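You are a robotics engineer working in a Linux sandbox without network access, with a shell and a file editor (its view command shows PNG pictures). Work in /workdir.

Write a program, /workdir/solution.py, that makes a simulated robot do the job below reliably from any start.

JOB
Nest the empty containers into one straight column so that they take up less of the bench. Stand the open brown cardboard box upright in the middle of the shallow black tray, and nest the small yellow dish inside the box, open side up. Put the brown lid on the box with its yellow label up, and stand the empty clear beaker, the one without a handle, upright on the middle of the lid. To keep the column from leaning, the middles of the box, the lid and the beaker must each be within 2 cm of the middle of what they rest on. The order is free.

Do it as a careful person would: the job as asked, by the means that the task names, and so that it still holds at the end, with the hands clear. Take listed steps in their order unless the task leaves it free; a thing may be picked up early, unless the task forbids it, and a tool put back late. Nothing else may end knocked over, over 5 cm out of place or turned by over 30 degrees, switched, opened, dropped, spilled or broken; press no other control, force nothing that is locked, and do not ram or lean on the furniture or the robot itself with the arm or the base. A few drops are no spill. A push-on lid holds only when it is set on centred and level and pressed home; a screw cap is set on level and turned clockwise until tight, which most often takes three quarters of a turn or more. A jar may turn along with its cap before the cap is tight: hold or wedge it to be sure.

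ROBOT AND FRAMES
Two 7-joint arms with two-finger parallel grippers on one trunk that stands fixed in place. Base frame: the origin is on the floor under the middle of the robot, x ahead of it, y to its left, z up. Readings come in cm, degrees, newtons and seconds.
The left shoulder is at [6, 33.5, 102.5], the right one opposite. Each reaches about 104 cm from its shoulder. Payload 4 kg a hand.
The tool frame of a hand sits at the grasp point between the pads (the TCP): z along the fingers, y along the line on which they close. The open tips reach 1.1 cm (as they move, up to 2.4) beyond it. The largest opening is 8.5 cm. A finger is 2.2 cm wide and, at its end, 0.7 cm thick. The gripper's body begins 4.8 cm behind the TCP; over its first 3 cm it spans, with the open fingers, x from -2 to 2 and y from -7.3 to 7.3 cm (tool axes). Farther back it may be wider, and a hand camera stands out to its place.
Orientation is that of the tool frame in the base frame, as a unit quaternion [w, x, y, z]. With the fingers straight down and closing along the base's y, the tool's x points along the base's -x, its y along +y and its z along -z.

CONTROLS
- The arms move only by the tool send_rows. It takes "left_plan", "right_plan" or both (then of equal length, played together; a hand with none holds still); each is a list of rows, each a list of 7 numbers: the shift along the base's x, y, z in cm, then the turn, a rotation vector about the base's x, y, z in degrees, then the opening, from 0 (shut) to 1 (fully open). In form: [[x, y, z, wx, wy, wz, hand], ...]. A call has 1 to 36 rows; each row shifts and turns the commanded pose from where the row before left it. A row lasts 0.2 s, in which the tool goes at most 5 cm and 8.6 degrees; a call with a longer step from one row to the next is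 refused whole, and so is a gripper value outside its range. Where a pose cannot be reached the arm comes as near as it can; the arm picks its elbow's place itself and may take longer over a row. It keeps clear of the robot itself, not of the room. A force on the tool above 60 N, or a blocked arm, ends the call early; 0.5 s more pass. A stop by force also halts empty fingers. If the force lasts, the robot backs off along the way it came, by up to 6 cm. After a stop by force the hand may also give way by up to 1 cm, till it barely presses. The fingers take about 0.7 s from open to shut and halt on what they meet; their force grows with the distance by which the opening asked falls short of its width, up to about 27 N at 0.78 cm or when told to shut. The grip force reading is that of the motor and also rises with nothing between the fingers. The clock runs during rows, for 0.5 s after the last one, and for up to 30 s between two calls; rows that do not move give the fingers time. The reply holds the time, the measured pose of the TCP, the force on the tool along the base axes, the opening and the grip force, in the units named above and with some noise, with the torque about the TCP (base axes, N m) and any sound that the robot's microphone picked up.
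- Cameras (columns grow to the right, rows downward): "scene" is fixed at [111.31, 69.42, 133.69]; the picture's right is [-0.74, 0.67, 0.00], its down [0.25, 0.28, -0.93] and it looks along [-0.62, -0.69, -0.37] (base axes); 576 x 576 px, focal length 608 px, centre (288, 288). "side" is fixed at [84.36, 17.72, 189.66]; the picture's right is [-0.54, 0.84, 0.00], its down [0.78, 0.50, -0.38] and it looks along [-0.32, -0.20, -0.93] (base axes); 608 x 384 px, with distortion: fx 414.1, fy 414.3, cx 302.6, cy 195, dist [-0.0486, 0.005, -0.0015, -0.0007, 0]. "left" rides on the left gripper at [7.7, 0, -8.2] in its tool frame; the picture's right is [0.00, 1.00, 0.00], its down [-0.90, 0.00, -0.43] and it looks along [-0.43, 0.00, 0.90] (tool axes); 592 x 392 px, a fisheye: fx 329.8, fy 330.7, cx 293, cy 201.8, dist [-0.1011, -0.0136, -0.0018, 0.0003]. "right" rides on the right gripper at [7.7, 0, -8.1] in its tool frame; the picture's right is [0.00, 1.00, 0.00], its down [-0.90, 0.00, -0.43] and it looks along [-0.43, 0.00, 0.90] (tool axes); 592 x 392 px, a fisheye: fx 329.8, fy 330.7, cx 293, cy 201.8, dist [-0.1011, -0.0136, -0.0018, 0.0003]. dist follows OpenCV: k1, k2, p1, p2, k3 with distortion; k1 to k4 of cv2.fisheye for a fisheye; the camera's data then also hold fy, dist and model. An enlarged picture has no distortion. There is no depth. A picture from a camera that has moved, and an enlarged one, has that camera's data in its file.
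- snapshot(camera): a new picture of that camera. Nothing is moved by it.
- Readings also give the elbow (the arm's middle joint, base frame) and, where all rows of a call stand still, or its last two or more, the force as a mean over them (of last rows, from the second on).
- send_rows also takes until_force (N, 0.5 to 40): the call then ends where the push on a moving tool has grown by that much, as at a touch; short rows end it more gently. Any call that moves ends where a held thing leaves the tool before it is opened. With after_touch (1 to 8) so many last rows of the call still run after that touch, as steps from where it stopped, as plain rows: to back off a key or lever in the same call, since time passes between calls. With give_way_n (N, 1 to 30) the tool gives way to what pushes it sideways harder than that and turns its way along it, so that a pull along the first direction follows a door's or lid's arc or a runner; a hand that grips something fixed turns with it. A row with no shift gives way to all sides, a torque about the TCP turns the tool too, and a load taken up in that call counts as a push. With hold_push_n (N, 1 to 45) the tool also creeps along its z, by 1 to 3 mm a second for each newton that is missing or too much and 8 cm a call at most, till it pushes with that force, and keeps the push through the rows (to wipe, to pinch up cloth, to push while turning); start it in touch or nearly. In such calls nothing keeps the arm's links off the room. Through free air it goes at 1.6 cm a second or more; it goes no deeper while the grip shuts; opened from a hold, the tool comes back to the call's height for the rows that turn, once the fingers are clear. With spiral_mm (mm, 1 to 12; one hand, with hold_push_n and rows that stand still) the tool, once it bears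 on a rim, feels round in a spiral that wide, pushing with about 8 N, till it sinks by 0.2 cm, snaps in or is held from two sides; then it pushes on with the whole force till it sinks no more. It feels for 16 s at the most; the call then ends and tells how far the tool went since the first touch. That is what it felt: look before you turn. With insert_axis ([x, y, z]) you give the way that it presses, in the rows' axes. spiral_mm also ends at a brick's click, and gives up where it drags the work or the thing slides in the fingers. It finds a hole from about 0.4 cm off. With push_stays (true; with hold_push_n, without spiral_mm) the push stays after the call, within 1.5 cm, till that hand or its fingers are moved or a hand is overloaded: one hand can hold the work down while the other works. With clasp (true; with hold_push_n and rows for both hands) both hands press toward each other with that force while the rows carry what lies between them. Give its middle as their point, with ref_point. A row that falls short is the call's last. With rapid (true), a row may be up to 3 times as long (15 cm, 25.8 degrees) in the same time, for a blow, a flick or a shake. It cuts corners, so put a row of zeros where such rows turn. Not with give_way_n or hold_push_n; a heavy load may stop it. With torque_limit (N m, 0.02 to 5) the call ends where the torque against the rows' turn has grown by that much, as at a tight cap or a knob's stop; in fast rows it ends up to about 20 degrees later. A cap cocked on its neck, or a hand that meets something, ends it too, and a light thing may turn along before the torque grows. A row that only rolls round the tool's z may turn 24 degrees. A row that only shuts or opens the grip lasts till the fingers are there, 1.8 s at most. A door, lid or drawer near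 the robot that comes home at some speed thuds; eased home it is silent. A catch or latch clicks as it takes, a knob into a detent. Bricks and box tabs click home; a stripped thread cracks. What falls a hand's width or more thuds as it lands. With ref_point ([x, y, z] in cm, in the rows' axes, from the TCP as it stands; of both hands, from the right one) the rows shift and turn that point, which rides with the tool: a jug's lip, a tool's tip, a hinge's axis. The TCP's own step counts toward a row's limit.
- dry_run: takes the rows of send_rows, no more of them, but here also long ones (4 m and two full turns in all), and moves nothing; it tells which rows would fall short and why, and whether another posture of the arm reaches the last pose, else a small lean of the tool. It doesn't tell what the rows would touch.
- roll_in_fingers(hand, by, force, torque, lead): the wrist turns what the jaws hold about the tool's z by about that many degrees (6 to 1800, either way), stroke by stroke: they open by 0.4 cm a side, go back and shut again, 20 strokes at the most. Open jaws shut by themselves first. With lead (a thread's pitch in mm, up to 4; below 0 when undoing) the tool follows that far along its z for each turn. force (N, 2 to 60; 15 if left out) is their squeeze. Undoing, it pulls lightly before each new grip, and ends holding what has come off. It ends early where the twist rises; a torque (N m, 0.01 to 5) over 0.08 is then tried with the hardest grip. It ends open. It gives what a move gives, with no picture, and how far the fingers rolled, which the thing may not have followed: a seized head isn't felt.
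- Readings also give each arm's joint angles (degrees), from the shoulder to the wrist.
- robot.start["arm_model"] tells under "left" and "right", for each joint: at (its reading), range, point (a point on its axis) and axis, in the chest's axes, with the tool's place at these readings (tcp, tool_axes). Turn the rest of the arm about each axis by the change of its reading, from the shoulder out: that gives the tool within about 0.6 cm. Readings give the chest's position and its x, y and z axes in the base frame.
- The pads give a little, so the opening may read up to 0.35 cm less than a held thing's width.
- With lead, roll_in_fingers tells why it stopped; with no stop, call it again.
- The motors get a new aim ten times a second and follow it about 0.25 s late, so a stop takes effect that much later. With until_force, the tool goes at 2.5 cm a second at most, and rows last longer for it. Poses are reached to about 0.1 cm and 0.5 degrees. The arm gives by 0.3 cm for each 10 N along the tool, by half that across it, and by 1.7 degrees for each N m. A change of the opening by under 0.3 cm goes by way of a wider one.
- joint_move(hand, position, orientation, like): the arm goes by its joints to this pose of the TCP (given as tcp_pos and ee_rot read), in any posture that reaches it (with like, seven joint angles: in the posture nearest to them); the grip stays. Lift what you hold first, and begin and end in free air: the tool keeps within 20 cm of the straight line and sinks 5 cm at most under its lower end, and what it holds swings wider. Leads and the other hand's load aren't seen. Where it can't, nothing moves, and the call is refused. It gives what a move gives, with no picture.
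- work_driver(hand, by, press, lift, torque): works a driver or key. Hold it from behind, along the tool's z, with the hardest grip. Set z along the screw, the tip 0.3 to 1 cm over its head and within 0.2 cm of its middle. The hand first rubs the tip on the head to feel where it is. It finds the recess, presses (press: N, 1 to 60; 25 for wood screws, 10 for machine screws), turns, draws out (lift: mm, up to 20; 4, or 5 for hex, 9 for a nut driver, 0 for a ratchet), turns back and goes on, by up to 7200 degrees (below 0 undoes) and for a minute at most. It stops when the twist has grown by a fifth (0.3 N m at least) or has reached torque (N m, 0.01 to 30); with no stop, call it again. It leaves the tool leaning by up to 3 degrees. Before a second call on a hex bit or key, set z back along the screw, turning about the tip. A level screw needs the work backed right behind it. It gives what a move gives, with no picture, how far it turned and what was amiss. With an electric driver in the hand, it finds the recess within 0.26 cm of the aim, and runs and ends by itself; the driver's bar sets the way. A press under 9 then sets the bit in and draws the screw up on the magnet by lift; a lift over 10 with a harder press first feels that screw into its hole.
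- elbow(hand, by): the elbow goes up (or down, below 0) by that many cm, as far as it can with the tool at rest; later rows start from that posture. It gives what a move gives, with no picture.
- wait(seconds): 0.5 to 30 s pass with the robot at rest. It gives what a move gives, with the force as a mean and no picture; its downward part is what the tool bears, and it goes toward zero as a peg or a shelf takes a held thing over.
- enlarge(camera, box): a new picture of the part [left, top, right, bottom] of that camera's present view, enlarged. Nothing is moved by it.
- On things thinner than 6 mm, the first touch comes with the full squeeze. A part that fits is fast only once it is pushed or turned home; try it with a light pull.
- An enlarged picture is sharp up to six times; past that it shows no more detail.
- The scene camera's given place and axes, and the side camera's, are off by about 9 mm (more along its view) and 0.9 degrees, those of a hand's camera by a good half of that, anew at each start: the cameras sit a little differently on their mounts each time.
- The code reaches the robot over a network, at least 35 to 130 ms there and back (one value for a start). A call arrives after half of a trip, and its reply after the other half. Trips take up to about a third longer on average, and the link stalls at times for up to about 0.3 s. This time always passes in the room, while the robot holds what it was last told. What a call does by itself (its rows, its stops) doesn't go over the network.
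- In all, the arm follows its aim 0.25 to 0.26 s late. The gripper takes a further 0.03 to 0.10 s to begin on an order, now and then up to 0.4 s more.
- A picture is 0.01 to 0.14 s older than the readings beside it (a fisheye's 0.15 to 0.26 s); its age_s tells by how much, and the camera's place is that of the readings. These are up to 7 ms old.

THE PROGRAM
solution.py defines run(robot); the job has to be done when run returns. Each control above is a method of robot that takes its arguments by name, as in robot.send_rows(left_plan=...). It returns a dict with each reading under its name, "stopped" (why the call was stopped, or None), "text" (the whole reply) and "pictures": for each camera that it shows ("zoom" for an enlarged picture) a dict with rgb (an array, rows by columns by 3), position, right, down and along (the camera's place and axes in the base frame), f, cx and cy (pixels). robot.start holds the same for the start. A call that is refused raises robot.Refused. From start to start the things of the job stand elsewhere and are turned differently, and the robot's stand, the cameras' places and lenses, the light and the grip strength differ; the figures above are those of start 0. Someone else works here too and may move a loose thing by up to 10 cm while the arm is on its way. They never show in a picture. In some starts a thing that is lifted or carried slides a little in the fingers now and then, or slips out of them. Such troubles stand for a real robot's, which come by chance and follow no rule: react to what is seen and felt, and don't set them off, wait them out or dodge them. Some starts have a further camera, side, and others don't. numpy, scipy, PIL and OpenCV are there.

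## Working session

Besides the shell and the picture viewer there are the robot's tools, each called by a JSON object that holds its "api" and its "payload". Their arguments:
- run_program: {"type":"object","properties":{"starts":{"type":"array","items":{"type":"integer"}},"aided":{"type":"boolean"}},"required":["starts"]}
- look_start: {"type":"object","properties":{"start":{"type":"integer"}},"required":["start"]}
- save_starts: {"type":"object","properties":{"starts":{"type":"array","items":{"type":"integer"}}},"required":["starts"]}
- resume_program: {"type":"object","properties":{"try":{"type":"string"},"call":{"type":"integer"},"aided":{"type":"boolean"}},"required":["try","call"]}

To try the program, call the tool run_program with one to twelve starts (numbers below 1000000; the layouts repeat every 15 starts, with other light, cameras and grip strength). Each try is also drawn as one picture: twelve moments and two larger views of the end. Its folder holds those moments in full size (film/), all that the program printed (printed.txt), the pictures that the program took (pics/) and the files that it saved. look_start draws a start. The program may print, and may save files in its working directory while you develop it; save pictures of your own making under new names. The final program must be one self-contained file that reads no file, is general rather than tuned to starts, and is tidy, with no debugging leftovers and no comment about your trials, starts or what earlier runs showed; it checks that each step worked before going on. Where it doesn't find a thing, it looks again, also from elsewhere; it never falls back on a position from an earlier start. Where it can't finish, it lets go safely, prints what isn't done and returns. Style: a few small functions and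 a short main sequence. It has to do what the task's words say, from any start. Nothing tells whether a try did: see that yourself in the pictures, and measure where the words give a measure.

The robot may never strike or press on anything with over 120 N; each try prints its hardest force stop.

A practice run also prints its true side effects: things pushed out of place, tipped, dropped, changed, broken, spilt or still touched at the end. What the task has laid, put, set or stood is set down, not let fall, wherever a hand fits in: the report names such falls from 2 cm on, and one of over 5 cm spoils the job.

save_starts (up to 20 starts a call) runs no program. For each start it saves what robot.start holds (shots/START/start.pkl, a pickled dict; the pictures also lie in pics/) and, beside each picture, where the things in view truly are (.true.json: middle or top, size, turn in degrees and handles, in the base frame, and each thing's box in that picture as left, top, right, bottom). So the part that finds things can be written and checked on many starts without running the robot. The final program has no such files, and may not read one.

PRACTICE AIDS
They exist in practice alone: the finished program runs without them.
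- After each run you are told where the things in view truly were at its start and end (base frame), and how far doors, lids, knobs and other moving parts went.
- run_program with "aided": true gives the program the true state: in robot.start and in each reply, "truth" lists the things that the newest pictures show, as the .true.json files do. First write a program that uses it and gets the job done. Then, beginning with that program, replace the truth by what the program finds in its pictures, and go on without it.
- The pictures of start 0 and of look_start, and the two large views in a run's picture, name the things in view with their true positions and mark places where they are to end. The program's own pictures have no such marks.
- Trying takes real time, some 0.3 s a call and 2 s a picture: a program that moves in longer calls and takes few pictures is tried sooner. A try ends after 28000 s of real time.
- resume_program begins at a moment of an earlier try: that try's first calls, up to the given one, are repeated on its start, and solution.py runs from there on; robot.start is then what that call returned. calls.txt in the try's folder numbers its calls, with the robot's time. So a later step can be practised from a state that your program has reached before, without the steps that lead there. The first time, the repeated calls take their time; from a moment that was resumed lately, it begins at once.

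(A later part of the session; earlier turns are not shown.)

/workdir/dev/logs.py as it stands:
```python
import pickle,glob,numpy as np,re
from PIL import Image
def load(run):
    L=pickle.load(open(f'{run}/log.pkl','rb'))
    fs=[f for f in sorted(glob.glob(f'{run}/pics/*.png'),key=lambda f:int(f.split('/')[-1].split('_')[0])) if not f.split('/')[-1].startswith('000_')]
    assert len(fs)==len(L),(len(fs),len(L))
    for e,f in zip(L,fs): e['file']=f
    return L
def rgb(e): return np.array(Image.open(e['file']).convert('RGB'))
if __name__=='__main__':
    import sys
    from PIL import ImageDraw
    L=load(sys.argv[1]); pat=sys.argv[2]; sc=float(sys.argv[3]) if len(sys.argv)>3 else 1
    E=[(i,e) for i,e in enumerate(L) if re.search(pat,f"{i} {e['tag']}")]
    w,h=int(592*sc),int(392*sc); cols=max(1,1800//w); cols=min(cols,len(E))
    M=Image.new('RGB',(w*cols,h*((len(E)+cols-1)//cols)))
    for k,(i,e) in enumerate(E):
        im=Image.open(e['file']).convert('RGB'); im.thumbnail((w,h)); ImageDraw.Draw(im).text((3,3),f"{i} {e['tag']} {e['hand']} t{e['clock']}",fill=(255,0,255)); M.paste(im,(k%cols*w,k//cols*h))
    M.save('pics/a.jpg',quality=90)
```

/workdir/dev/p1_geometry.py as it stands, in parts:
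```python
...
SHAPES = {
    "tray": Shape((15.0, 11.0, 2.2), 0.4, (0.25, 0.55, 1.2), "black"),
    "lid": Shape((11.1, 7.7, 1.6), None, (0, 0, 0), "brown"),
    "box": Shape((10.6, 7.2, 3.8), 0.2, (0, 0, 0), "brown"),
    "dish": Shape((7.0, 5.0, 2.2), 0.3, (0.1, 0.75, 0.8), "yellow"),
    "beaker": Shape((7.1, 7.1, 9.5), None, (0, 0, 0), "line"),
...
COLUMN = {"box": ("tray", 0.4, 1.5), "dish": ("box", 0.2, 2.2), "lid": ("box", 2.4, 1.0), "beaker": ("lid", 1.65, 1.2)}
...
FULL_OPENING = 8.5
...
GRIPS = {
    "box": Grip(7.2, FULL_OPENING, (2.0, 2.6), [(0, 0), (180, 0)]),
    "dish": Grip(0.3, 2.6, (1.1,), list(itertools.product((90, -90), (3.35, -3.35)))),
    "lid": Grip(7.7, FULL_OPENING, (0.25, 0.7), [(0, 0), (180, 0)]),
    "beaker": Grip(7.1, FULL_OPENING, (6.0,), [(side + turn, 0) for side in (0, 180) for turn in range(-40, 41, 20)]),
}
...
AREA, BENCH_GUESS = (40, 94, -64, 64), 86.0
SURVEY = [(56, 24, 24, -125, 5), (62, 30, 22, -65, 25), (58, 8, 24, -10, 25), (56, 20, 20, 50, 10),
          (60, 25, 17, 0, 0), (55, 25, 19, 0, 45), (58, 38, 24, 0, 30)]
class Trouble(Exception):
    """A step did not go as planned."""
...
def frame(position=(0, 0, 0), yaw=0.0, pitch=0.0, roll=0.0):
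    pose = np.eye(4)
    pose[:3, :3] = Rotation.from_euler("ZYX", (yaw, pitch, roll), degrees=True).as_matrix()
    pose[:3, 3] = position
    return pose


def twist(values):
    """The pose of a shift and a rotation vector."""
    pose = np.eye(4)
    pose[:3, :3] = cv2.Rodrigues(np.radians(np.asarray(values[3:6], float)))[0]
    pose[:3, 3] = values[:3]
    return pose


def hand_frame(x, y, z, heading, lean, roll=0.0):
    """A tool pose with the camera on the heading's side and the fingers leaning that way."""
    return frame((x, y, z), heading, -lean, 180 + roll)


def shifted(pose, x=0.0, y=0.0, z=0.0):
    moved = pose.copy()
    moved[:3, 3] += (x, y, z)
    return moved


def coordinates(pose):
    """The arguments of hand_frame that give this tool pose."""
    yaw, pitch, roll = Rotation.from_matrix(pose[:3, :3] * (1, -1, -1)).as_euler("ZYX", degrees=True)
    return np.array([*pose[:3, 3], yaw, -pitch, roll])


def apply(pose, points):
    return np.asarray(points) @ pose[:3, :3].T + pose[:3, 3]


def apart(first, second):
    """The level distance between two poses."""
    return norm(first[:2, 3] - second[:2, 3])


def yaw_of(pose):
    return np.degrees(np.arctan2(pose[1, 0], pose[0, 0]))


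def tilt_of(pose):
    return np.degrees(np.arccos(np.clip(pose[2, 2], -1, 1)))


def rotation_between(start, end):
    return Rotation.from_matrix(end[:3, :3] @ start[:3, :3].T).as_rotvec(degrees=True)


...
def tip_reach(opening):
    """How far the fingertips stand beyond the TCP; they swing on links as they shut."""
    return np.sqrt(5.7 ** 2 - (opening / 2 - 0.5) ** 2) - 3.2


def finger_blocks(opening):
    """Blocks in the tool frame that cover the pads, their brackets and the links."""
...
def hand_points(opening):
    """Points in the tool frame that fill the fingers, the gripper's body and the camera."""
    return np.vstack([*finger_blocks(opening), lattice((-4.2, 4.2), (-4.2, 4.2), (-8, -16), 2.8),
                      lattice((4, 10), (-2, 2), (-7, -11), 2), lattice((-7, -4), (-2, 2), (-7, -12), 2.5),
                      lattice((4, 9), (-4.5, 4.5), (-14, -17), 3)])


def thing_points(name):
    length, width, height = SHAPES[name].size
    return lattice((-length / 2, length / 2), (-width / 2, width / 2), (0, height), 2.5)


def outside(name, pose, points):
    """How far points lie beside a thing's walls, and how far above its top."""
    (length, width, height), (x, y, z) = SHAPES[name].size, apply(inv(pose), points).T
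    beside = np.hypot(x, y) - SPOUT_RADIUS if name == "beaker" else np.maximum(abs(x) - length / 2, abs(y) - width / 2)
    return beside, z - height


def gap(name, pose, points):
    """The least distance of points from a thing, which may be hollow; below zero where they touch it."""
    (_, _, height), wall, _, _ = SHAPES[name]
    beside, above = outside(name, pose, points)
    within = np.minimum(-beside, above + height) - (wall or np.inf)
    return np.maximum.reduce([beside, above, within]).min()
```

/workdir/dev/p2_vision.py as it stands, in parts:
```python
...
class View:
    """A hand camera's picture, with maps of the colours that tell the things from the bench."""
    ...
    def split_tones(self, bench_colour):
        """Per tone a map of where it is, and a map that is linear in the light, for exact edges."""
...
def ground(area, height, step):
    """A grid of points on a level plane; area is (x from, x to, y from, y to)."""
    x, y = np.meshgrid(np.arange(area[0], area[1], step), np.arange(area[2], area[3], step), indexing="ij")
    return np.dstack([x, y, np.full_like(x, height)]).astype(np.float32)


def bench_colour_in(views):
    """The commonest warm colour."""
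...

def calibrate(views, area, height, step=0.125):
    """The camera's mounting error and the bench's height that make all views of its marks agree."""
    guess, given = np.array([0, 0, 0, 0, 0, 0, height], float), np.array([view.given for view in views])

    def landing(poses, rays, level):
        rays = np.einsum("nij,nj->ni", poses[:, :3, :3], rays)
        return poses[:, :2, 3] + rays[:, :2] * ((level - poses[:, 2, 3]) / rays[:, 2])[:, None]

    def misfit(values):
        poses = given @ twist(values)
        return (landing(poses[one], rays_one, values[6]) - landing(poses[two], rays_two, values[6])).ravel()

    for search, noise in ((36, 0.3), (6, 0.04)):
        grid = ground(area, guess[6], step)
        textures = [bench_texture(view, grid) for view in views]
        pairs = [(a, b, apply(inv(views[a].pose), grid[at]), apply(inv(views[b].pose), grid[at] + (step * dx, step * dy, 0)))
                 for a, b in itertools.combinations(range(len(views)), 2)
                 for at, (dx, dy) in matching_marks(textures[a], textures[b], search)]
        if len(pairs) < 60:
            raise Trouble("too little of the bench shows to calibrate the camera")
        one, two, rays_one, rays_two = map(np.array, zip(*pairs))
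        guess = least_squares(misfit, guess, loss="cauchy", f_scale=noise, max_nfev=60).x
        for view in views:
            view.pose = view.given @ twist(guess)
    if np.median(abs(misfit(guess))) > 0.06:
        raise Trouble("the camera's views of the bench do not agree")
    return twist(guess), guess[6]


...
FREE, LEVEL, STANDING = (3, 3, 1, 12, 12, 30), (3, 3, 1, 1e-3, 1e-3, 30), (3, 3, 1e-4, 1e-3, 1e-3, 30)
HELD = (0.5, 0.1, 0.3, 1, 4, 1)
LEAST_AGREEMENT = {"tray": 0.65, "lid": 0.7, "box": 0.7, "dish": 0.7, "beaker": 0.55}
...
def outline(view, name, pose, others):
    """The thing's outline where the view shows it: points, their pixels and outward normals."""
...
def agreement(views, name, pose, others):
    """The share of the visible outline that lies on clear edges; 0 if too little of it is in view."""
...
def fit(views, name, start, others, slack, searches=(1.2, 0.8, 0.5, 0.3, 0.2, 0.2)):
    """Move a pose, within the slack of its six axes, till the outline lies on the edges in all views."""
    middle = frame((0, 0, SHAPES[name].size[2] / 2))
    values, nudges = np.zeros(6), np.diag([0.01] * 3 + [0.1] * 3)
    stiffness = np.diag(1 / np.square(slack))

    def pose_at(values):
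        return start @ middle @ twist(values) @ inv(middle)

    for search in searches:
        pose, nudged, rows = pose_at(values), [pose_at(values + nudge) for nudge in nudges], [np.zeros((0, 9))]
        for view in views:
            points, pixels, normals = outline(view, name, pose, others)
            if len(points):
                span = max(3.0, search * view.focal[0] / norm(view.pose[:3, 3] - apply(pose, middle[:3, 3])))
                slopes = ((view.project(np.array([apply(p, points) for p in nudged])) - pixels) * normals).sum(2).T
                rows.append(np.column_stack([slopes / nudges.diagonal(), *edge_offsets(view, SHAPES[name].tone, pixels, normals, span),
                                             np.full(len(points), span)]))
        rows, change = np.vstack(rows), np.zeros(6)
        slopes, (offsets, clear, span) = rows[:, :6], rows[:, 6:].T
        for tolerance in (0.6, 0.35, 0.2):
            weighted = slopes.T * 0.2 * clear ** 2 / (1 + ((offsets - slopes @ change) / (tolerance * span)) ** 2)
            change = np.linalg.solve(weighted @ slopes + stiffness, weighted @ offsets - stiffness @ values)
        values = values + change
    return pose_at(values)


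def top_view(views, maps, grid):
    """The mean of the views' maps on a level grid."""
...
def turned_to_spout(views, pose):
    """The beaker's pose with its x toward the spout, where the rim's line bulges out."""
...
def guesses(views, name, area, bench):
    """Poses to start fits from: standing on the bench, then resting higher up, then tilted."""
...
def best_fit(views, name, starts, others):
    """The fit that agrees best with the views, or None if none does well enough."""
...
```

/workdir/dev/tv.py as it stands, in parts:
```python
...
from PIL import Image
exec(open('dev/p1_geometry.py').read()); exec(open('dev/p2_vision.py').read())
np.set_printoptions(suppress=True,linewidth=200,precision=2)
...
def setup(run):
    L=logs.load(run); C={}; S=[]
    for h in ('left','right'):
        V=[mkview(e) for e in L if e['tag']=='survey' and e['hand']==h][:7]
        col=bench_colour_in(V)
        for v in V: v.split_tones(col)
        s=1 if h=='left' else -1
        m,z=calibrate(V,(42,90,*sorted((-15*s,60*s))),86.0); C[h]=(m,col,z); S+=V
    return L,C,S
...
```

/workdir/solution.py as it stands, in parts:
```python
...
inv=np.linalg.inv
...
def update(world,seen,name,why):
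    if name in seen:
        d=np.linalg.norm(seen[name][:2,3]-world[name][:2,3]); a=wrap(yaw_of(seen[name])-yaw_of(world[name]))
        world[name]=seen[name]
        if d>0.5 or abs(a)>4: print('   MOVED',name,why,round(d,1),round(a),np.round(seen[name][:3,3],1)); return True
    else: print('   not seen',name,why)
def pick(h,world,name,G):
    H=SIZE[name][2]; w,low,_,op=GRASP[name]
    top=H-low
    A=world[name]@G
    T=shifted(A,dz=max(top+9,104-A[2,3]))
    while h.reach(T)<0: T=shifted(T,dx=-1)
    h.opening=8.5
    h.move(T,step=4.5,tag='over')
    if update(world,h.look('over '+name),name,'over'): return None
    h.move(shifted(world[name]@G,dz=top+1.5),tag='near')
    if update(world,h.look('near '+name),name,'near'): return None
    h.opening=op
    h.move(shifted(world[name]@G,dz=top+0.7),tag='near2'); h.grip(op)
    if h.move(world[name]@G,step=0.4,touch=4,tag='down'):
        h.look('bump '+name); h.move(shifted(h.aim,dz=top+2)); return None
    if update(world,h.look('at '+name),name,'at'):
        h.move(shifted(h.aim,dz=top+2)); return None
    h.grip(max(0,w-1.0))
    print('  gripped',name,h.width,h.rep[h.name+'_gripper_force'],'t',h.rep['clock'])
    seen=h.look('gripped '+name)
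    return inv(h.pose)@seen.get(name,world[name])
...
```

```bash
cd /workdir; python3 - <<'EOF'
v=open('dev/p2_vision.py').read()
v=v.replace('''    stiffness = np.diag(1 / np.square(slack))
''','''    stiffness = np.diag(1 / np.square((*slack[:5], 1e-3) if name == "beaker" else slack))
''')
open('dev/p2_vision.py','w').write(v)
EOF
cat > dev/p3_hands.py <<'EOF'


# ---------------------------------------------------------------- the hands

class Hand:
    """One arm with its gripper and its camera. load names what it carries, hold is that thing's pose in the tool."""

    def __init__(self, robot, name):
        self.robot, self.name, self.side = robot, name, 1 if name == "left" else -1
        self.shoulder = np.add(robot.start["arm_model"][name]["point"][1], robot.start["chest position"])
        self.read(robot.start)
        self.aim, self.opening = self.pose, FULL_OPENING
        self.mount, self.bench_colour = np.eye(4), None
        self.load = self.hold = None

    def read(self, reply):
        self.pose = frame(reply[f"{self.name}_tcp_pos"])
        self.pose[:3, :3] = Rotation.from_quat(np.roll(reply[f"{self.name}_ee_rot"], -1)).as_matrix()
        self.width, self.joints = reply[f"{self.name}_width"], reply[f"{self.name}_joint angles"]
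        return reply["stopped"] if "stopped" in reply else None

    def bearing(self, pose):
        x, y, _ = pose[:3, 3] - self.shoulder
        return np.degrees(np.arctan2(y, x))

    def spare_reach(self, pose):
        """How far a pose lies within what the arm can stretch and fold to and the wrist can turn to."""
        stretch = norm(apply(pose, (0, 0, -31)) - self.shoulder)
        return min(72.3 - stretch, stretch - 29, (135 - abs(yaw_of(pose) - self.bearing(pose))) / 5)

    def send(self, rows, touch=None):
        limit = {"until_force": touch} if touch else {}
        rows = [[*map(float, row), float(self.opening / FULL_OPENING)] for row in rows]
        return self.read(self.robot.send_rows(**{f"{self.name}_plan": rows}, **limit))

    def steps(self, goals, step, turn, eased):
        """The poses, one a row, from the present aim through the goals."""
        knots = np.array([coordinates(pose) for pose in (self.aim, *goals)])
        legs = abs(np.diff(knots, axis=0))
        times = np.cumsum([0, *np.maximum(norm(legs[:, :3], axis=1) / step, legs[:, 3:].sum(1) / turn) + 1e-6])
        shares = np.linspace(0, 1, int(times[-1] * (1.6 if eased else 1)) + 3)
        shares = (1 - np.cos(np.pi * shares)) / 2 if eased else shares
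        return [hand_frame(*(np.interp(share * times[-1], times, axis) for axis in knots.T)) for share in shares]

    def move(self, *goals, step=3.0, turn=8.0, touch=None):
        """Go through poses. With touch, go evenly and stop at that force; returns whether that happened."""
        poses = self.steps(goals, step, turn, eased=not touch)
        rows = [(*(after - before)[:3, 3], *rotation_between(before, after)) for before, after in zip(poses, poses[1:])]
        for first in range(0, len(rows), 36):
            stopped = self.send(rows[first:first + 36], touch)
            if stopped:
                self.aim = self.pose
                if "left the tool" in stopped and not self.load:
                    return self.move(*goals, step=step, turn=turn, touch=touch)
                self.check_load()
                if "left the tool" in stopped or not touch:
                    raise Trouble(f"the {self.name} hand was {stopped}")
                return True
        short = norm((self.pose - poses[-1])[:3, 3])
        self.aim = self.pose if short > 0.5 else poses[-1]
        self.check_load()
        if short > 2:
            raise Trouble(f"the {self.name} arm fell short")
        return False

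    def grip(self, opening):
        self.opening = opening
        self.send(np.zeros((3, 6)))

    def grips(self, name):
        width = GRIPS[name].width
        return abs(self.width - width) < min(0.75, 0.7 * width) and self.width > self.opening + 0.1

    def check_load(self):
        if self.load and not self.grips(self.load):
            raise Trouble(f"the {self.load} slipped out of the fingers")

    def unwind(self, pose):
        """Go to a pose by the joints, into the posture with the elbow up."""
        quaternion = np.roll(Rotation.from_matrix(pose[:3, :3]).as_quat(), 1)
        self.read(self.robot.joint_move(hand=self.name, position=pose[:3, 3].tolist(), orientation=quaternion.tolist(),
                                        like=[0, 20, 0, 80, 0, 65, abs(yaw_of(pose))]))
        self.aim = pose

    def look(self):
        """A picture taken at rest."""
        self.read(self.robot.wait(seconds=0.5))
        picture = self.robot.snapshot(camera=self.name)["pictures"][self.name]
        view = View(picture, self.mount, [apply(self.pose, block) for block in finger_blocks(self.width)])
        if self.bench_colour is not None:
            view.split_tones(self.bench_colour)
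        return view

    def points(self):
        """Points in the tool frame that fill the hand and its load."""
        load = [apply(self.hold, thing_points(self.load))] if self.load else []
        return np.vstack([hand_points(self.width), hand_points(self.opening), *load])


def grasps(name):
    """Yield tool poses in the thing's frame that grip it, each with how much less good it is than the best."""
    grip, top = GRIPS[name], SHAPES[name].size[2]
    for (heading, place), low, lean in itertools.product(grip.places, grip.heights, (5, 15, 20, 25, 30, 38)):
        tip = low + 1.1 * np.sin(np.radians(lean))
        beyond = (top - tip) / 2 / np.cos(np.radians(lean)) - tip_reach(grip.width)
        grasp = hand_frame(place, 0, (top + tip) / 2, heading, lean) @ frame((0, 0, beyond))
        if gap(name, np.eye(4), apply(grasp, hand_points(grip.opening))) > 0.2:
            yield grasp, 0.1 * abs(lean - 21) + 3 * (low - grip.heights[0])


def overlap(name):
    """How far the fingers reach down below the thing's top."""
    return SHAPES[name].size[2] - GRIPS[name].heights[0]


def lid_path(goal, hand):
    """Lid poses that hook one corner over the box's rim, draw it in against the walls and lower the rest."""
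    length, width, _ = SHAPES["box"].size
    x, y = np.sign(hand.aim[:3, 0] @ goal[:3, 0]), -hand.side * np.sign(hand.aim[:3, 1] @ goal[:3, 1])
    corner = frame((-x * (length / 2 + 0.08), -y * (width / 2 + 0.08), 0))
    return [goal @ frame((x * (length / 2 + out), y * (width / 2 + out), 1.44 - depth), 0, 4.8 * x * tilt, -7 * y * tilt) @ corner
            for out, depth, tilt in ((0.3, -0.6, 1), (0.3, 0.55, 1), (-0.15, 0.55, 1), (-0.35, 0.55, 0), (-0.1, 0.9, 0))]
EOF
cat > dev/p4_job.py <<'EOF'


# ---------------------------------------------------------------- the bench

class Bench:
    """Where the things are, and how the hands get about among them and look at them."""

    def __init__(self, robot):
        self.hands = [Hand(robot, "left"), Hand(robot, "right")]
        self.busy = None
        self.height, self.free_spots = BENCH_GUESS, []
        self.things, self.unsure = {}, set()

    def seat(self, name):
        """The pose that a thing has in the column."""
        base, height, _ = COLUMN[name]
        return self.things[base] @ frame((0, 0, height))

    def placed(self, name):
        base, _, tolerance = COLUMN[name]
        if name in self.unsure or name not in self.things or base not in self.things:
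            return False
        offset = inv(self.seat(name)) @ self.things[name]
        return norm(offset[:2, 3]) < tolerance and abs(offset[2, 3]) < 0.35 and tilt_of(self.things[name]) < 5

    def clearance(self, points, apart_from):
        return min([gap(name, pose, points) for name, pose in self.things.items() if name not in apart_from], default=9)

    def rise(self, points, margin, load=None):
        """How far points must go up to clear the bench and the things by a margin."""
        rises = [0, self.height + margin - points[:, 2].min()]
        for name, pose in self.things.items():
            beside, above = outside(name, pose, points)
            if name != load and beside.min() < margin:
                rises.append(margin - above[beside < margin].min())
        return max(rises)

    def route(self, hand, goals):
        """The way through the goals, raised where it would come near a thing, and what it costs."""
        poses, points = hand.steps(goals, 2.0, 10.0, eased=False), hand.points()
        way = np.cumsum([0, *(apart(a, b) + norm(rotation_between(a, b)) / 6 for a, b in zip(poses, poses[1:]))])
        margins = np.minimum(0.5 + 0.35 * np.minimum(way, way[-1] - way), 1.8 if hand.load else 3.5)
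        rises = np.array([self.rise(apply(pose, points), margin, hand.load) for pose, margin in zip(poses, margins)])
        rises = (rises - 0.7 * abs(way[:, None] - way)).max(1)
        poses = [shifted(pose, z=rise) for pose, rise in zip(poses, rises)]
        out_of_reach = max(0, -min(map(hand.spare_reach, poses)))
        return [*poses, goals[-1]], way[-1] + 12 * rises.max() + 40 * out_of_reach, rises.max() > 3.5 or out_of_reach

    def travel(self, hand, goal):
        """Go to a pose clear of all things: round them rather than high over them, and within reach."""
        if self.busy not in (None, hand):
            self.park(self.busy)
        self.busy = hand
        poses, cost, awkward = self.route(hand, [goal])
        middle = (coordinates(hand.aim) + coordinates(goal)) / 2
        for x, y in itertools.product((-12, -6, 0, 6), (-12, -6, 0, 6, 12)) if awkward else []:
            detour, detour_cost, _ = self.route(hand, [shifted(hand_frame(*middle), x, y), goal])
            if detour_cost < cost:
                poses, cost = detour, detour_cost
        hand.move(*poses, step=2.5 if hand.load else 4.5)

    def park(self, hand):
        x, y, height, heading, lean = SURVEY[-1]
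        hand.opening = FULL_OPENING
        self.travel(hand, hand_frame(x, hand.side * y, self.height + height, heading, lean))
        if abs(hand.joints[0]) > 90:
            hand.unwind(hand.aim)
        self.busy = None

    def look_from(self, hand, pose):
        """A picture from this pose, or from as near to it as the arm can safely get."""
        hand.opening = FULL_OPENING
        pose = shifted(pose, z=self.rise(apply(pose, hand.points()), 3.5))
        for _ in range(25):
            if hand.spare_reach(pose) < 0.5:
                pose = shifted(pose, *frame(yaw=hand.bearing(pose))[:2, 0] * -1)
        self.travel(hand, shifted(pose, z=self.rise(apply(pose, hand.points()), 3.5)))
        return hand.look()

    def sweep(self, hand, spread):
        """Pictures of the hand's half of the bench; with spread, from farther out and higher up."""
        return [self.look_from(hand, hand_frame(x + 4 * spread, hand.side * y * (1 + 0.15 * spread),
                                                self.height + height + 2 * spread, hand.side * heading, lean))
                for x, y, height, heading, lean in SURVEY]

    def calibrate(self, hand):
        """Learn the camera's mounting, the bench's colour and its height; returns the pictures used."""
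        views = []
        for spread in range(3):
            views += self.sweep(hand, spread)
            hand.bench_colour = bench_colour_in(views)
            for view in views:
                view.split_tones(hand.bench_colour)
            found = calibration(views, (*AREA[:2], *sorted((-15 * hand.side, 60 * hand.side))), self.height)
            if found:
                hand.mount, self.height = found
                return views
        raise Trouble(f"the {hand.name} camera's views of the bench do not agree")

    def survey(self):
        """Calibrate both cameras and find the things and the bare places on the bench."""
        for hand in self.hands:
            x, y, height, heading, lean = SURVEY[0]
            hand.unwind(hand_frame(x, hand.side * (y + 10), self.height + height, hand.side * heading, lean))
        views = [view for hand in self.hands for view in self.calibrate(hand)]
        for name in SHAPES:
            self.find(views, name, AREA)
        grid = ground(AREA, self.height, 1.0)
        bare = cv2.blur(top_view(views, [view.bare.astype(np.float32) for view in views], grid), (3, 3))
        roomy = cv2.erode((bare > 0.45).astype(np.uint8), cv2.getStructuringElement(cv2.MORPH_ELLIPSE, (15, 15)), borderValue=0)
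        self.free_spots = [frame(spot) for spot in grid[::3, ::3][roomy[::3, ::3] > 0]]

    def find(self, views, name, area):
        """Search the views for a thing and note its pose; returns whether it was found."""
        known = [self.things[name]] if name in self.things else []
        pose = best_fit(views, name, itertools.chain(known, guesses(views, name, area, self.height)), self.things)
        if pose is None:
            return False
        if tilt_of(pose) < 4.5:
            pose = fit(views, name, frame(pose[:3, 3], yaw_of(pose)), self.things, LEVEL)
            seated = name in COLUMN and COLUMN[name][0] in self.things and apart(pose, self.seat(name)) < 2.5
            drop = pose[2, 3] - (self.seat(name)[2, 3] if seated else self.height)
            if abs(drop) < 0.35:
                pose = fit(views, name, shifted(pose, z=-drop), self.things, STANDING)
        self.things[name] = turned_to_spout(views, pose) if name == "beaker" else pose
        self.unsure.discard(name)
        return True

    def closed(self):
        """Whether the lid lies where only the box in the tray can hold it up."""
        if not all(name in self.things for name in ("tray", "box", "dish", "lid")):
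            return False
        offset = inv(self.things["tray"] @ frame((0, 0, COLUMN["box"][1] + COLUMN["lid"][1]))) @ self.things["lid"]
        return norm(offset[:2, 3]) < 2.5 and abs(offset[2, 3]) < 0.35 and tilt_of(offset) < 4.5

    def close_look(self, name, height):
        """Look at a thing's last known place from two sides, and update it and its neighbours."""
        place = self.things[name]
        hand = max(self.hands, key=lambda hand: hand.side * place[1, 3] + 16 * (hand is self.busy))
        heading, aside = hand.bearing(place), 10 if name == "beaker" else 7
        above = frame(place[:3, 3], heading)
        poses = [above @ hand_frame(-4.5, side * aside, SHAPES[name].size[2] + height, 0, 25) for side in (1, -1)]
        views = [self.look_from(hand, pose) for pose in sorted(poses, key=lambda pose: apart(pose, hand.aim))]
        x, y, _ = place[:3, 3]
        area = (x - 22, x + 22, y - 22, y + 22)
        for other, pose in list(self.things.items()):
            hidden = self.closed() and other in ("box", "dish")
            if other != name and apart(pose, place) < 16 and not hidden:
                self.find(views, other, area)
        found = self.find(views, name, area)
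        if self.closed():
            shift = (self.things["lid"] - self.things["box"])[:2, 3]
            self.things.update({inner: shifted(self.things[inner], *shift) for inner in ("box", "dish")})
        return found and apart(self.things[name], place) < 4

    def locate(self, name):
        """Make sure where a thing is: from close by, then from higher up, then from all over the bench."""
        self.unsure.add(name)
        for spread in range(3):
            if name in self.things and any(self.close_look(name, height) for height in (9, 10, 15)):
                return
            self.find([view for hand in self.hands for view in self.sweep(hand, spread)], name, AREA)
        self.unsure.add(name)
        raise Trouble(f"the {name} is not to be seen")

    def confirm(self, view, name, tolerance):
        """Check in one picture that a thing still stands where it did, and refine its place."""
        before = self.things[name]
        pose = fit([view], name, before, self.things, STANDING, (0.7, 0.5, 0.3, 0.2))
        shift = norm(apply(pose, thing_points(name)) - apply(before, thing_points(name)), axis=1).max()
        if shift > tolerance or agreement([view], name, pose, self.things) < LEAST_AGREEMENT[name] - 0.1:
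            self.unsure.add(name)
            raise Trouble(f"the {name} is not where it was")
        return pose


# ---------------------------------------------------------------- the steps

def goals_in_column(bench, name):
    """The poses that would do for a thing in the column; the dish leaves room for a finger at one end."""
    places = (0.8, -0.8) if name == "dish" else (0,)
    yaws = range(0, 360, 20 if name == "beaker" else 180)
    return [bench.seat(name) @ frame((place, 0, 0), yaw) for place in places for yaw in yaws]


def goals_aside(bench, name):
    """Poses on the nearest bare places of the bench, well away from the other things."""
    others = [pose for other, pose in bench.things.items() if other != name]
    spots = sorted(bench.free_spots, key=lambda spot: apart(spot, bench.things[name])
                   + 10 * max(0, 16 - min((apart(spot, pose) for pose in others), default=16)))
    return [spot @ frame(yaw=yaw) for spot in spots[:5] for yaw in range(0, 360, 90)]


def merit(bench, hand, name, pose, opening):
    """How good a tool pose is for gripping a thing or letting it go; minus infinity if it will not do."""
    reach = min(hand.spare_reach(pose), hand.spare_reach(shifted(pose, z=overlap(name) + 3)))
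    if reach < 0 or hand.side * pose[1, 3] < -16:
        return -np.inf
    points = apply(pose, hand_points(opening))
    room = bench.clearance(points, [name])
    if room < 0.15 or points[:, 2].min() < bench.height + 0.1:
        return -np.inf
    return min(reach, 4) + 3 * min(room, 0.5) + min(room, 2.5) - 0.01 * abs(yaw_of(pose)) + 0.02 * hand.side * pose[1, 3]


def best_goal(bench, hand, name, goals, hold):
    """The merit of the goal where the hand can best let go, and that goal."""
    return max(((merit(bench, hand, name, goal @ inv(hold), release_opening(GRIPS[name].width)), goal) for goal in goals),
               key=lambda option: option[0], default=(-np.inf, None))


def release_opening(width):
    return FULL_OPENING if width > 4 else width + 0.5


def plan(bench, name, goals):
    """The best hand, grasp and goal for moving a thing, or None."""
    best, best_merit = None, -np.inf
    for hand, (grasp, drawback) in itertools.product(bench.hands, grasps(name)):
        total = merit(bench, hand, name, bench.things[name] @ grasp, GRIPS[name].opening) - drawback
        if total > -np.inf:
            at_goal, goal = best_goal(bench, hand, name, goals, inv(grasp))
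            if total + at_goal > best_merit:
                best, best_merit = (hand, grasp, goal), total + at_goal
    return best


def pick(bench, hand, name, grasp):
    """Grip a thing, checking on the way down that it has not been moved, and lift it."""
    def tool(height):
        return bench.things[name] @ frame((0, 0, height)) @ grasp

    hand.opening = GRIPS[name].opening
    bench.travel(hand, tool(overlap(name) + 1.8))
    bench.things[name] = bench.confirm(hand.look(), name, 0.6)
    hand.move(tool(overlap(name) + 0.8))
    bench.unsure.add(name)
    if hand.move(tool(0), step=0.4, touch=3) and norm((hand.pose - tool(0))[:3, 3]) > 0.4:
        raise Trouble(f"the fingers met something on the way to the {name}")
    bench.things[name] = bench.confirm(hand.look(), name, 0.6)
    hand.grip(max(0, GRIPS[name].width - 1.2))
    if not hand.grips(name):
        raise Trouble(f"the fingers did not get hold of the {name}")
    bench.things[name] = bench.confirm(hand.look(), name, 1.2)
    hand.load, hand.hold = name, inv(hand.pose) @ bench.things[name]
    hand.move(shifted(hand.aim, z=max(2.5, overlap(name) + 0.8)))


def check_hold(bench, hand):
    """Look at the load and note how it sits in the fingers now; returns the picture."""
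    view = hand.look()
    hand.check_load()
    pose = best = hand.pose @ hand.hold
    best_share = -1
    for slide in (0, 1, 2):
        fitted = fit([view], hand.load, shifted(pose, z=-slide), {}, HELD)
        share = agreement([view], hand.load, fitted, {})
        if share > best_share + 0.1:
            best, best_share = fitted, share
    if best_share > 0.4:
        hand.hold = inv(hand.pose) @ best
    bench.things[hand.load] = hand.pose @ hand.hold
    return view


def release(bench, hand):
    """Open the fingers just enough and draw them up clear."""
    if hand.load:
        bench.things[hand.load] = hand.pose @ hand.hold
    hand.load = None
    hand.grip(max(hand.opening, release_opening(hand.width)))
    hand.move(shifted(hand.aim, z=np.clip(bench.rise(apply(hand.aim, hand.points()), 1.5), 2, 8)), step=2)


def put(bench, hand, goal):
    """Carry the load to a pose, set it down there by feel and let go."""
    name, in_column = hand.load, apart(goal, bench.things["tray"]) < 4
    above = shifted(goal, z=bench.rise(apply(goal, thing_points(name)), 1.5, name))
    bench.travel(hand, above @ inv(hand.hold))
    view = check_hold(bench, hand)
    if in_column:
        bench.confirm(view, "tray", 0.7)
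        bench.unsure.add(COLUMN[name][0])
    if in_column and name == "lid":
        first, *rest = [pose @ inv(hand.hold) for pose in lid_path(goal, hand)]
        hand.move(first, step=1, turn=3)
        hand.move(*rest, step=0.15, turn=0.8, touch=3)
    else:
        hand.move(shifted(above, z=-0.5) @ inv(hand.hold), step=1, turn=3)
    hand.move(shifted(goal, z=-1) @ inv(hand.hold), step=0.2, touch=5 if name == "lid" else 2.5)
    if in_column and (hand.pose @ hand.hold - goal)[2, 3] > (0.45 if name == "lid" else 1.2):
        hand.move(shifted(hand.aim, z=(above - hand.pose @ hand.hold)[2, 3]), step=1)
        raise Trouble(f"the {name} caught on the way down")
    bench.unsure.discard(COLUMN[name][0])
    release(bench, hand)


def transfer(bench, name, goals):
    """Move a thing to one of the goals; returns False if no grasp will do."""
    choice = plan(bench, name, goals)
    if choice:
        hand, grasp, goal = choice
        pick(bench, hand, name, grasp)
        put(bench, hand, goal)
    return bool(choice)


def let_go(bench):
    """After trouble: set down whatever is still held on a bare place, and draw the hand clear."""
    hand = bench.busy
    if hand and hand.load and hand.grips(hand.load):
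        try:
            check_hold(bench, hand)
            goal = best_goal(bench, hand, hand.load, goals_aside(bench, hand.load), hand.hold)[1]
            if goal is not None:
                return put(bench, hand, goal)
        except Trouble as trouble:
            print(f"While setting it down: {trouble}")
        if hand.grips(hand.load):
            hand.move(shifted(hand.aim, z=bench.height - 1 - (hand.pose @ hand.hold)[2, 3]), step=0.3, touch=2.5)
    if hand:
        release(bench, hand)


def advance(bench, name):
    """Look where a thing is and, unless it is in its place, bring it there or clear the way for that."""
    for base in ("tray", COLUMN[name][0]):
        if base in bench.unsure or base not in bench.things:
            bench.locate(base)
    bench.locate(name)
    if bench.placed(name) or not all(map(bench.placed, itertools.takewhile(name.__ne__, COLUMN))):
        return
    later = list(COLUMN)[list(COLUMN).index(name) + 1:]
    near = sorted((other for other in later if other in bench.things and apart(bench.things[other], bench.things[name]) < 14),
                  key=lambda other: -bench.things[other][2, 3])
    covered = any(other != "dish" and apart(bench.things[other], bench.things[name]) < 6 for other in near)
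    if covered or not (transfer(bench, name, goals_in_column(bench, name)) or transfer(bench, name, goals_aside(bench, name))):
        if near:
            bench.locate(near[0])
        if not (near and transfer(bench, near[0], goals_aside(bench, near[0]))):
            raise Trouble(f"there is no way to grip the {name}")


def run(robot):
    bench = Bench(robot)
    try:
        bench.survey()
        for _ in range(30):
            name = next((name for name in COLUMN if not bench.placed(name)), None)
            if name is None:
                break
            try:
                advance(bench, name)
            except Trouble as trouble:
                print(f"Trying again: {trouble}")
                let_go(bench)
        if bench.busy:
            bench.park(bench.busy)
    except (Trouble, robot.Refused) as trouble:
        print(f"Giving up: {trouble}")
    missing = [f"the {name} is not in its place" for name in COLUMN if not bench.placed(name)]
    print("Not done: " + "; ".join(missing) if missing else "The column stands.")
EOF
python3 - <<'EOF'
v=open('/workdir/dev/p2_vision.py').read()
v=v.replace('''def calibrate(views, area, height, step=0.125):
    """The camera's mounting error and the bench's height that make all views of its marks agree."""''','''def calibration(views, area, height, step=0.125):
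    """The camera's mounting error and the bench's height that make all views of its marks agree, or None."""''')
v=v.replace('''    for search, noise in ((36, 0.3), (6, 0.04)):
        grid = ground(area, guess[6], step)
''','''    for search, noise in ((36, 0.3), (6, 0.04)):
        for view in views:
            view.pose = view.given @ twist(guess)
        grid = ground(area, guess[6], step)
''')
v=v.replace('''            raise Trouble("too little of the bench shows to calibrate the camera")
''','''            return None
''')
v=v.replace('''        for view in views:
            view.pose = view.given @ twist(guess)
    if np.median(abs(misfit(guess))) > 0.06:
        raise Trouble("the camera's views of the bench do not agree")
    return twist(guess), guess[6]
''','''    for view in views:
        view.pose = view.given @ twist(guess)
    return (twist(guess), guess[6]) if np.median(abs(misfit(guess))) < 0.06 else None
''')
open('/workdir/dev/p2_vision.py','w').write(v)
t=open('/workdir/dev/tv.py').read().replace('calibrate(V','calibration(V'); open('/workdir/dev/tv.py','w').write(t)
EOF
cat > dev/p9_debug.py <<'EOF'


# ================================================================ development wrapper
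import pickle, time, traceback
np.set_printoptions(suppress=True, linewidth=200, precision=2)
NAMES = {'antistatic tray': 'tray', 'repair job box': 'box', 'scrap dish': 'dish', 'job box lid': 'lid', 'lab beaker': 'beaker'}
LOG, TRUTH, STATE, NOTES = [], {}, dict(clock=0, tag='survey'), []
def say(*a): print(f"t{STATE['clock']:.0f}", *a)
def note(*a): say(*a); NOTES.append(f"t{STATE['clock']:.0f} " + ' '.join(map(str, a))[:90])
def terr(name, P):
    if name not in TRUTH: return np.r_[P[:3, 3], yaw_of(P), tilt_of(P)]
    c, yaw, tilt = TRUTH[name]; a = (yaw_of(P) - yaw + 90) % 180 - 90
    return np.r_[apply(P, (0, 0, SHAPES[name].size[2] / 2)) - c, a, tilt_of(P), tilt]
class Proxy:
    def __init__(s, r): s._r = r; s.start = r.start; s.Refused = r.Refused
    def __getattr__(s, k):
        f = getattr(s._r, k)
        def call(**kw):
            rep = f(**kw); STATE['clock'] = rep.get('clock', STATE['clock'])
            if k == 'snapshot':
                STATE['pic'] = {a: b for a, b in rep['pictures'][kw['camera']].items() if a != 'rgb'}; STATE['truth'] = rep.get('truth', [])
                for t in STATE['truth']:
                    if 'centre' in t and t['name'] in NAMES: TRUTH[NAMES[t['name']]] = (np.array(t['centre']), t['yaw'], t['tilt'])
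            if rep.get('stopped'): say('   stop:', rep['stopped'][:130])
            for l in rep.get('text', '').split('\n'):
                if 'sound' in l: note('   ', l[:120])
            return rep
        return call
def wrapm(cls, name):
    def deco(g):
        old = getattr(cls, name) if cls else globals()[name]
        new = lambda *a, **k: g(old, *a, **k)
        setattr(cls, name, new) if cls else globals().__setitem__(name, new)
    return deco
@wrapm(Hand, 'look')
def _(old, h):
    v = old(h); b = STATE['bench']
    LOG.append(dict(tag=STATE['tag'], hand=h.name, pose=h.pose.copy(), aim=h.aim.copy(), width=h.width, clock=STATE['clock'], truth=STATE['truth'], pic=STATE['pic'],
                    things=dict(b.things), mount=h.mount, colour=h.bench_colour, load=h.load, hold=h.hold, bench=b.height, joints=h.joints))
    e = norm((h.pose - h.aim)[:3, 3]); a = norm(rotation_between(h.pose, h.aim))
    if e > 0.2 or a > 0.5: say(f'   off aim #{len(LOG) - 1}', (h.pose - h.aim)[:3, 3], round(a, 1), h.joints)
    return v
@wrapm(Bench, 'calibrate')
def _(old, b, h):
    t = time.process_time(); r = old(b, h); say('calibrated', h.name, len(r), h.mount[:3, 3], round(b.height, 2), h.bench_colour, round(time.process_time() - t), 's'); return r
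@wrapm(Bench, 'survey')
def _(old, b):
    STATE['bench'] = b; old(b); say('free spots', len(b.free_spots))
@wrapm(Bench, 'find')
def _(old, b, views, name, area):
    before = b.things.get(name); r = old(b, views, name, area)
    if not r: say(f'  find #{len(LOG) - 1}', name, 'NOT FOUND')
    else: say(f'  find #{len(LOG) - 1}', name, terr(name, b.things[name]), 'agr %.2f' % agreement(views, name, b.things[name], b.things), 'MOVED %.1f' % apart(before, b.things[name]) if before is not None and apart(before, b.things[name]) > 0.6 else '')
    return r
@wrapm(Bench, 'locate')
def _(old, b, name): STATE['tag'] = 'locate ' + name; return old(b, name)
@wrapm(Bench, 'confirm')
def _(old, b, view, name, tol):
    P = fit([view], name, b.things[name], b.things, STANDING, (0.7, 0.5, 0.3, 0.2))
    say(f'  confirm #{len(LOG) - 1}', name, terr(name, P), 'agr %.2f' % agreement([view], name, P, b.things), len(outline(view, name, P, b.things)[0]), 'shift %.2f' % apart(P, b.things[name]))
    return old(b, view, name, tol)
@wrapm(Bench, 'travel')
def _(old, b, h, goal):
    if h.load: say('  travel', h.load, 'direct cost', np.round(b.route(h, [goal])[1:], 1))
    return old(b, h, goal)
@wrapm(None, 'check_hold')
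def _(old, b, h):
    before = h.hold; v = old(b, h)
    say(f'  hold #{len(LOG) - 1}', h.load, 'was', terr(h.load, h.pose @ before), 'now', terr(h.load, h.pose @ h.hold), 'agr %.2f' % agreement([v], h.load, h.pose @ h.hold, {}), 'w', h.width); return v
@wrapm(None, 'pick')
def _(old, b, h, name, grasp):
    STATE['tag'] = 'pick ' + name; say('PICK', name, h.name, coordinates(b.things[name] @ grasp)); old(b, h, name, grasp); say('  lifted w', h.width)
@wrapm(None, 'put')
def _(old, b, h, goal):
    STATE['tag'] = 'put ' + h.load; STATE['goal'] = goal; say('PUT', h.load, coordinates(goal @ inv(h.hold)))
    if apart(goal, b.things['tray']) > 4: note('aside', h.load)
    return old(b, h, goal)
@wrapm(None, 'release')
def _(old, b, h):
    if h.load and 'goal' in STATE: say('  release', h.load, 'off goal', (h.pose @ h.hold - STATE['goal'])[:3, 3], 'w', h.width)
    return old(b, h)
@wrapm(None, 'advance')
def _(old, b, name):
    try: return old(b, name)
    except Trouble as e: note(name + ':', e); raise
_run = run
def run(robot):
    try: _run(Proxy(robot))
    except Exception: NOTES.append(traceback.format_exc()[-600:]); traceback.print_exc()
    finally:
        pickle.dump(LOG, open('log.pkl', 'wb'))
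        b = STATE['bench']; text = '\n'.join(NOTES[-8:]) + f"\nplaced {[n for n in COLUMN if b.placed(n)]} pics {len(LOG)} t {STATE['clock']:.0f} cpu {time.process_time():.0f}"
        print(' ' * 1300 + '\n' + text)
EOF
cat > dev/build.sh <<'EOF'
#!/bin/sh
cd /workdir
cat dev/p1_geometry.py dev/p2_vision.py dev/p3_hands.py dev/p4_job.py > solution.py
for f in "$@"; do cat dev/$f.py >> solution.py; done
python3 -c "import solution" && wc -l solution.py
EOF
chmod +x dev/build.sh; dev/build.sh p9_debug
```

```text
1060 solution.py
```

{"api": "run_program", "payload": {"starts": [0,5], "aided": true}}

```text
start 0: the program ran to its end; ended at 818 s after 556 calls; force stops 0; side effects: none; picture: runs/008_start0/film.png
truly, at the start (base frame, cm): repair job box middle [54.8, -22.4, 87.9], turned 0.0 degrees; antistatic tray top [67.0, 0.0, 86.3], turned 0.0 degrees; scrap dish middle [53.1, 25.0, 87.1], turned 57.0 degrees; repair job box top [54.8, -22.4, 86.2], turned 0.0 degrees; job box lid middle [67.0, -35.0, 86.8], turned 0.0 degrees; lab beaker middle [61.8, 42.1, 90.7], turned -17.0 degrees; antistatic tray middle [67.0, 0.0, 87.1], turned 0.0 degrees; job label middle [67.0, -35.0, 87.6], turned 0.0 degrees
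truly, at the end (base frame, cm): repair job box middle [66.8, 0.1, 88.3], turned 1.0 degrees; antistatic tray top [67.0, 0.0, 86.3], turned 0.0 degrees; scrap dish middle [67.8, -0.1, 87.7], turned 0.0 degrees; repair job box top [66.8, 0.1, 86.6], turned 1.0 degrees; job box lid middle [67.0, -35.0, 86.8], turned 0.0 degrees; lab beaker middle [61.8, 42.1, 90.7], turned -17.0 degrees; job label middle [67.0, -35.0, 87.6], turned 0.0 degrees; fine screwdriver middle [77.1, -47.6, 86.5], turned 92.0 degrees; fine screwdriver middle [78.8, -48.0, 86.5], turned 90.0 degrees; fine screwdriver middle [80.5, -48.4, 86.5], turned 88.0 degrees; supply lead plug middle [83.8, 30.0, 86.3], turned -90.0 degrees; cleaning cloth middle [61.9, 66.8, 86.1]; solder reel middle [84.2, -50.5, 87.3], turned -90.0 degrees; green test board middle [88.5, -43.5, 86.5], turned -86.0 degrees; supply lead middle [91.7, 39.9, 86.3]; card adapter middle [89.2, -15.4, 90.9], turned -88.0 degrees
truly, parts that move: reset lever turns from 0 (shut) to 22 (open) degrees: -0 at the start, -0 to -0 on the way, -0 at the end; fan push switch slides from 0 (shut) to 3 (open) mm: -0 at the start, -0 to -0 on the way, -0 at the end; disc hub turns from 0 (shut) to 360 (open) degrees: -0 at the start, -0 to -0 on the way, -0 at the end; fan rotor turns from 0 (shut) to 360 (open) degrees: 0 at the start, 0 to 0 on the way, 0 at the end
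3  0.24  9.9   0.  ] agr 0.89 38 shift 0.21
t797   confirm #148 dish [-0.19  0.19  0.33  0.58  9.9   0.  ] agr 0.86 37 shift 0.09
t800   confirm #149 dish [-0.16  0.2   0.33  0.04  9.9   0.  ] agr 0.83 23 shift 0.08
t801   lifted w 0.3
t801 PUT dish [ 64.49   0.94  90.35 -88.74  24.82   0.01]
t801   travel dish direct cost [22.3  0. ]
t804   hold #150 dish was [-0.15  0.16  0.29 -0.25  0.26 10.  ] now [-0.11 -0.02  0.11  0.01  1.39 10.  ] agr 1.00 w 0.3
t804   confirm #150 tray [-0.11 -0.01  0.03  0.05  0.    0.  ] agr 0.91 47 shift 0.02
t811    stop: stopped in row 23 (left hand): the force on the tool changed by as much as was asked; the commanded pose now lies on the row's lin
t811   release dish off goal [-0.01  0.07  0.61] w 0.3
Not done: the dish is not in its place; the lid is not in its place; the beaker is not in its place
                                                                                                                                                                                                                                                                                                                                                                                                                                                                                                                                                                                                                                                                                                                                                                                                                                                                                                                                                                                                                                                                                                                                                                                                                                                                                                                                                    
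t405 dish: the dish is not where it was
t429 dish: the dish is not where it was
t451 dish: the dish is not where it was
t474 dish: the dish is not where it was
t499 dish: the dish is not where it was
t524 dish: the dish is not where it was
t547 dish: the dish is not where it was
t733 box: the box is not where it was
placed ['box'] pics 151 t 818 cpu 94

start 5: the program ran to its end; ended at 1380 s after 1170 calls; force stops 0; side effects: job box broken; picture: runs/008_start5/film.png
truly, at the start (base frame, cm): repair job box middle [67.1, -15.3, 87.9], turned 0.0 degrees; antistatic tray top [67.0, 0.0, 86.3], turned 0.0 degrees; scrap dish middle [69.0, 33.1, 87.1], turned 121.0 degrees; repair job box top [67.1, -15.3, 86.2], turned 0.0 degrees; job box lid middle [67.0, -35.0, 86.8], turned 0.0 degrees; lab beaker middle [72.5, 22.9, 90.7], turned 102.0 degrees; antistatic tray middle [67.0, 0.0, 87.1], turned 0.0 degrees; job label middle [67.0, -35.0, 87.6], turned 0.0 degrees
truly, at the end (base frame, cm): repair job box middle [66.9, 0.0, 88.3], turned 0.0 degrees; antistatic tray top [67.0, 0.0, 86.3], turned 0.0 degrees; scrap dish middle [69.0, 33.1, 87.1], turned 121.0 degrees; repair job box top [66.9, 0.0, 86.6], turned 0.0 degrees; job box lid middle [70.0, -55.0, 86.8], turned 0.0 degrees; lab beaker middle [72.5, 22.9, 90.7], turned 102.0 degrees; job label middle [70.0, -55.0, 87.6], turned 0.0 degrees; fine screwdriver middle [77.1, -47.6, 86.5], turned 92.0 degrees; fine screwdriver middle [78.8, -48.0, 86.5], turned 90.0 degrees; antistatic brush middle [79.0, 52.0, 86.8], turned 0.0 degrees; fine screwdriver middle [80.5, -48.4, 86.5], turned 88.0 degrees; supply lead plug middle [83.8, 30.0, 86.3], turned -90.0 degrees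; cleaning cloth middle [61.8, 66.8, 86.1]; solder reel middle [84.2, -50.5, 87.3], turned -90.0 degrees; green test board middle [88.5, -43.5, 86.5], turned -86.0 degrees; blue audio board middle [83.5, 58.2, 86.5], turned -98.0 degrees
truly, parts that move: fan push switch slides from 0 (shut) to 3 (open) mm: -0 at the start, -0 to -0 on the way, -0 at the end; reset lever turns from 0 (shut) to 22 (open) degrees: -0 at the start, -0 to -0 on the way, -0 at the end; disc hub turns from 0 (shut) to 360 (open) degrees: -0 at the start, -0 to -0 on the way, -0 at the end; lens sled slides from 0 (shut) to 11 (open) mm: 0 at the start, 0 to 0 on the way, 0 at the end; fan rotor turns from 0 (shut) to 360 (open) degrees: 0 at the start, 0 to 0 on the way, 0 at the end
 #323 box [ -8.81 -55.08  -2.04   0.19   0.     0.  ] agr 0.94 
t1354   find #323 lid [-0.01  0.04  0.1   0.2   0.    0.  ] agr 1.00 
t1354 PICK lid right [ 57.69 -55.06  88.05   0.2   20.    -0.  ]
t1357   confirm #324 lid [0.02 0.01 0.1  0.2  0.   0.  ] agr 1.00 104 shift 0.04
t1362   confirm #325 lid [0.01 0.04 0.1  0.16 0.   0.  ] agr 1.00 76 shift 0.03
t1364   confirm #326 lid [ 0.01 -0.02  0.1   0.3   0.    0.  ] agr 1.00 71 shift 0.04
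t1366   lifted w 7.74
t1366 PUT lid [ 69.72 -55.01  87.97  -0.1   19.92   0.2 ]
t1366 aside lid
t1366   travel lid direct cost [25.2  0. ]
t1369   hold #327 lid was [-0.02 -0.03  0.13 -0.1   0.28  1.  ] now [-0.02 -0.05  0.14 -0.3   0.27  1.  ] agr 1.00 w 7.74
t1374    stop: stopped in row 19 (right hand): the force on the tool changed by as much as was asked; the commanded pose now lies on the row's li
t1374   release lid off goal [ 0.04 -0.01  0.06] w 7.74
Not done: the box is not in its place; the dish is not in its place; the lid is not in its place; the beaker is not in its place
                                                                                                                                                                                                                                                                                                                                                                                                                                                                                                                                                                                                                                                                                                                                                                                                                                                                                                                                                                                                                                                                                                                                                                                                                                                                                                                                                    
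t1082 aside lid
t1122 aside lid
t1163 aside lid
t1204 aside lid
t1244 aside lid
t1284 aside lid
t1324 aside lid
t1366 aside lid
placed [] pics 328 t 1380 cpu 80
```

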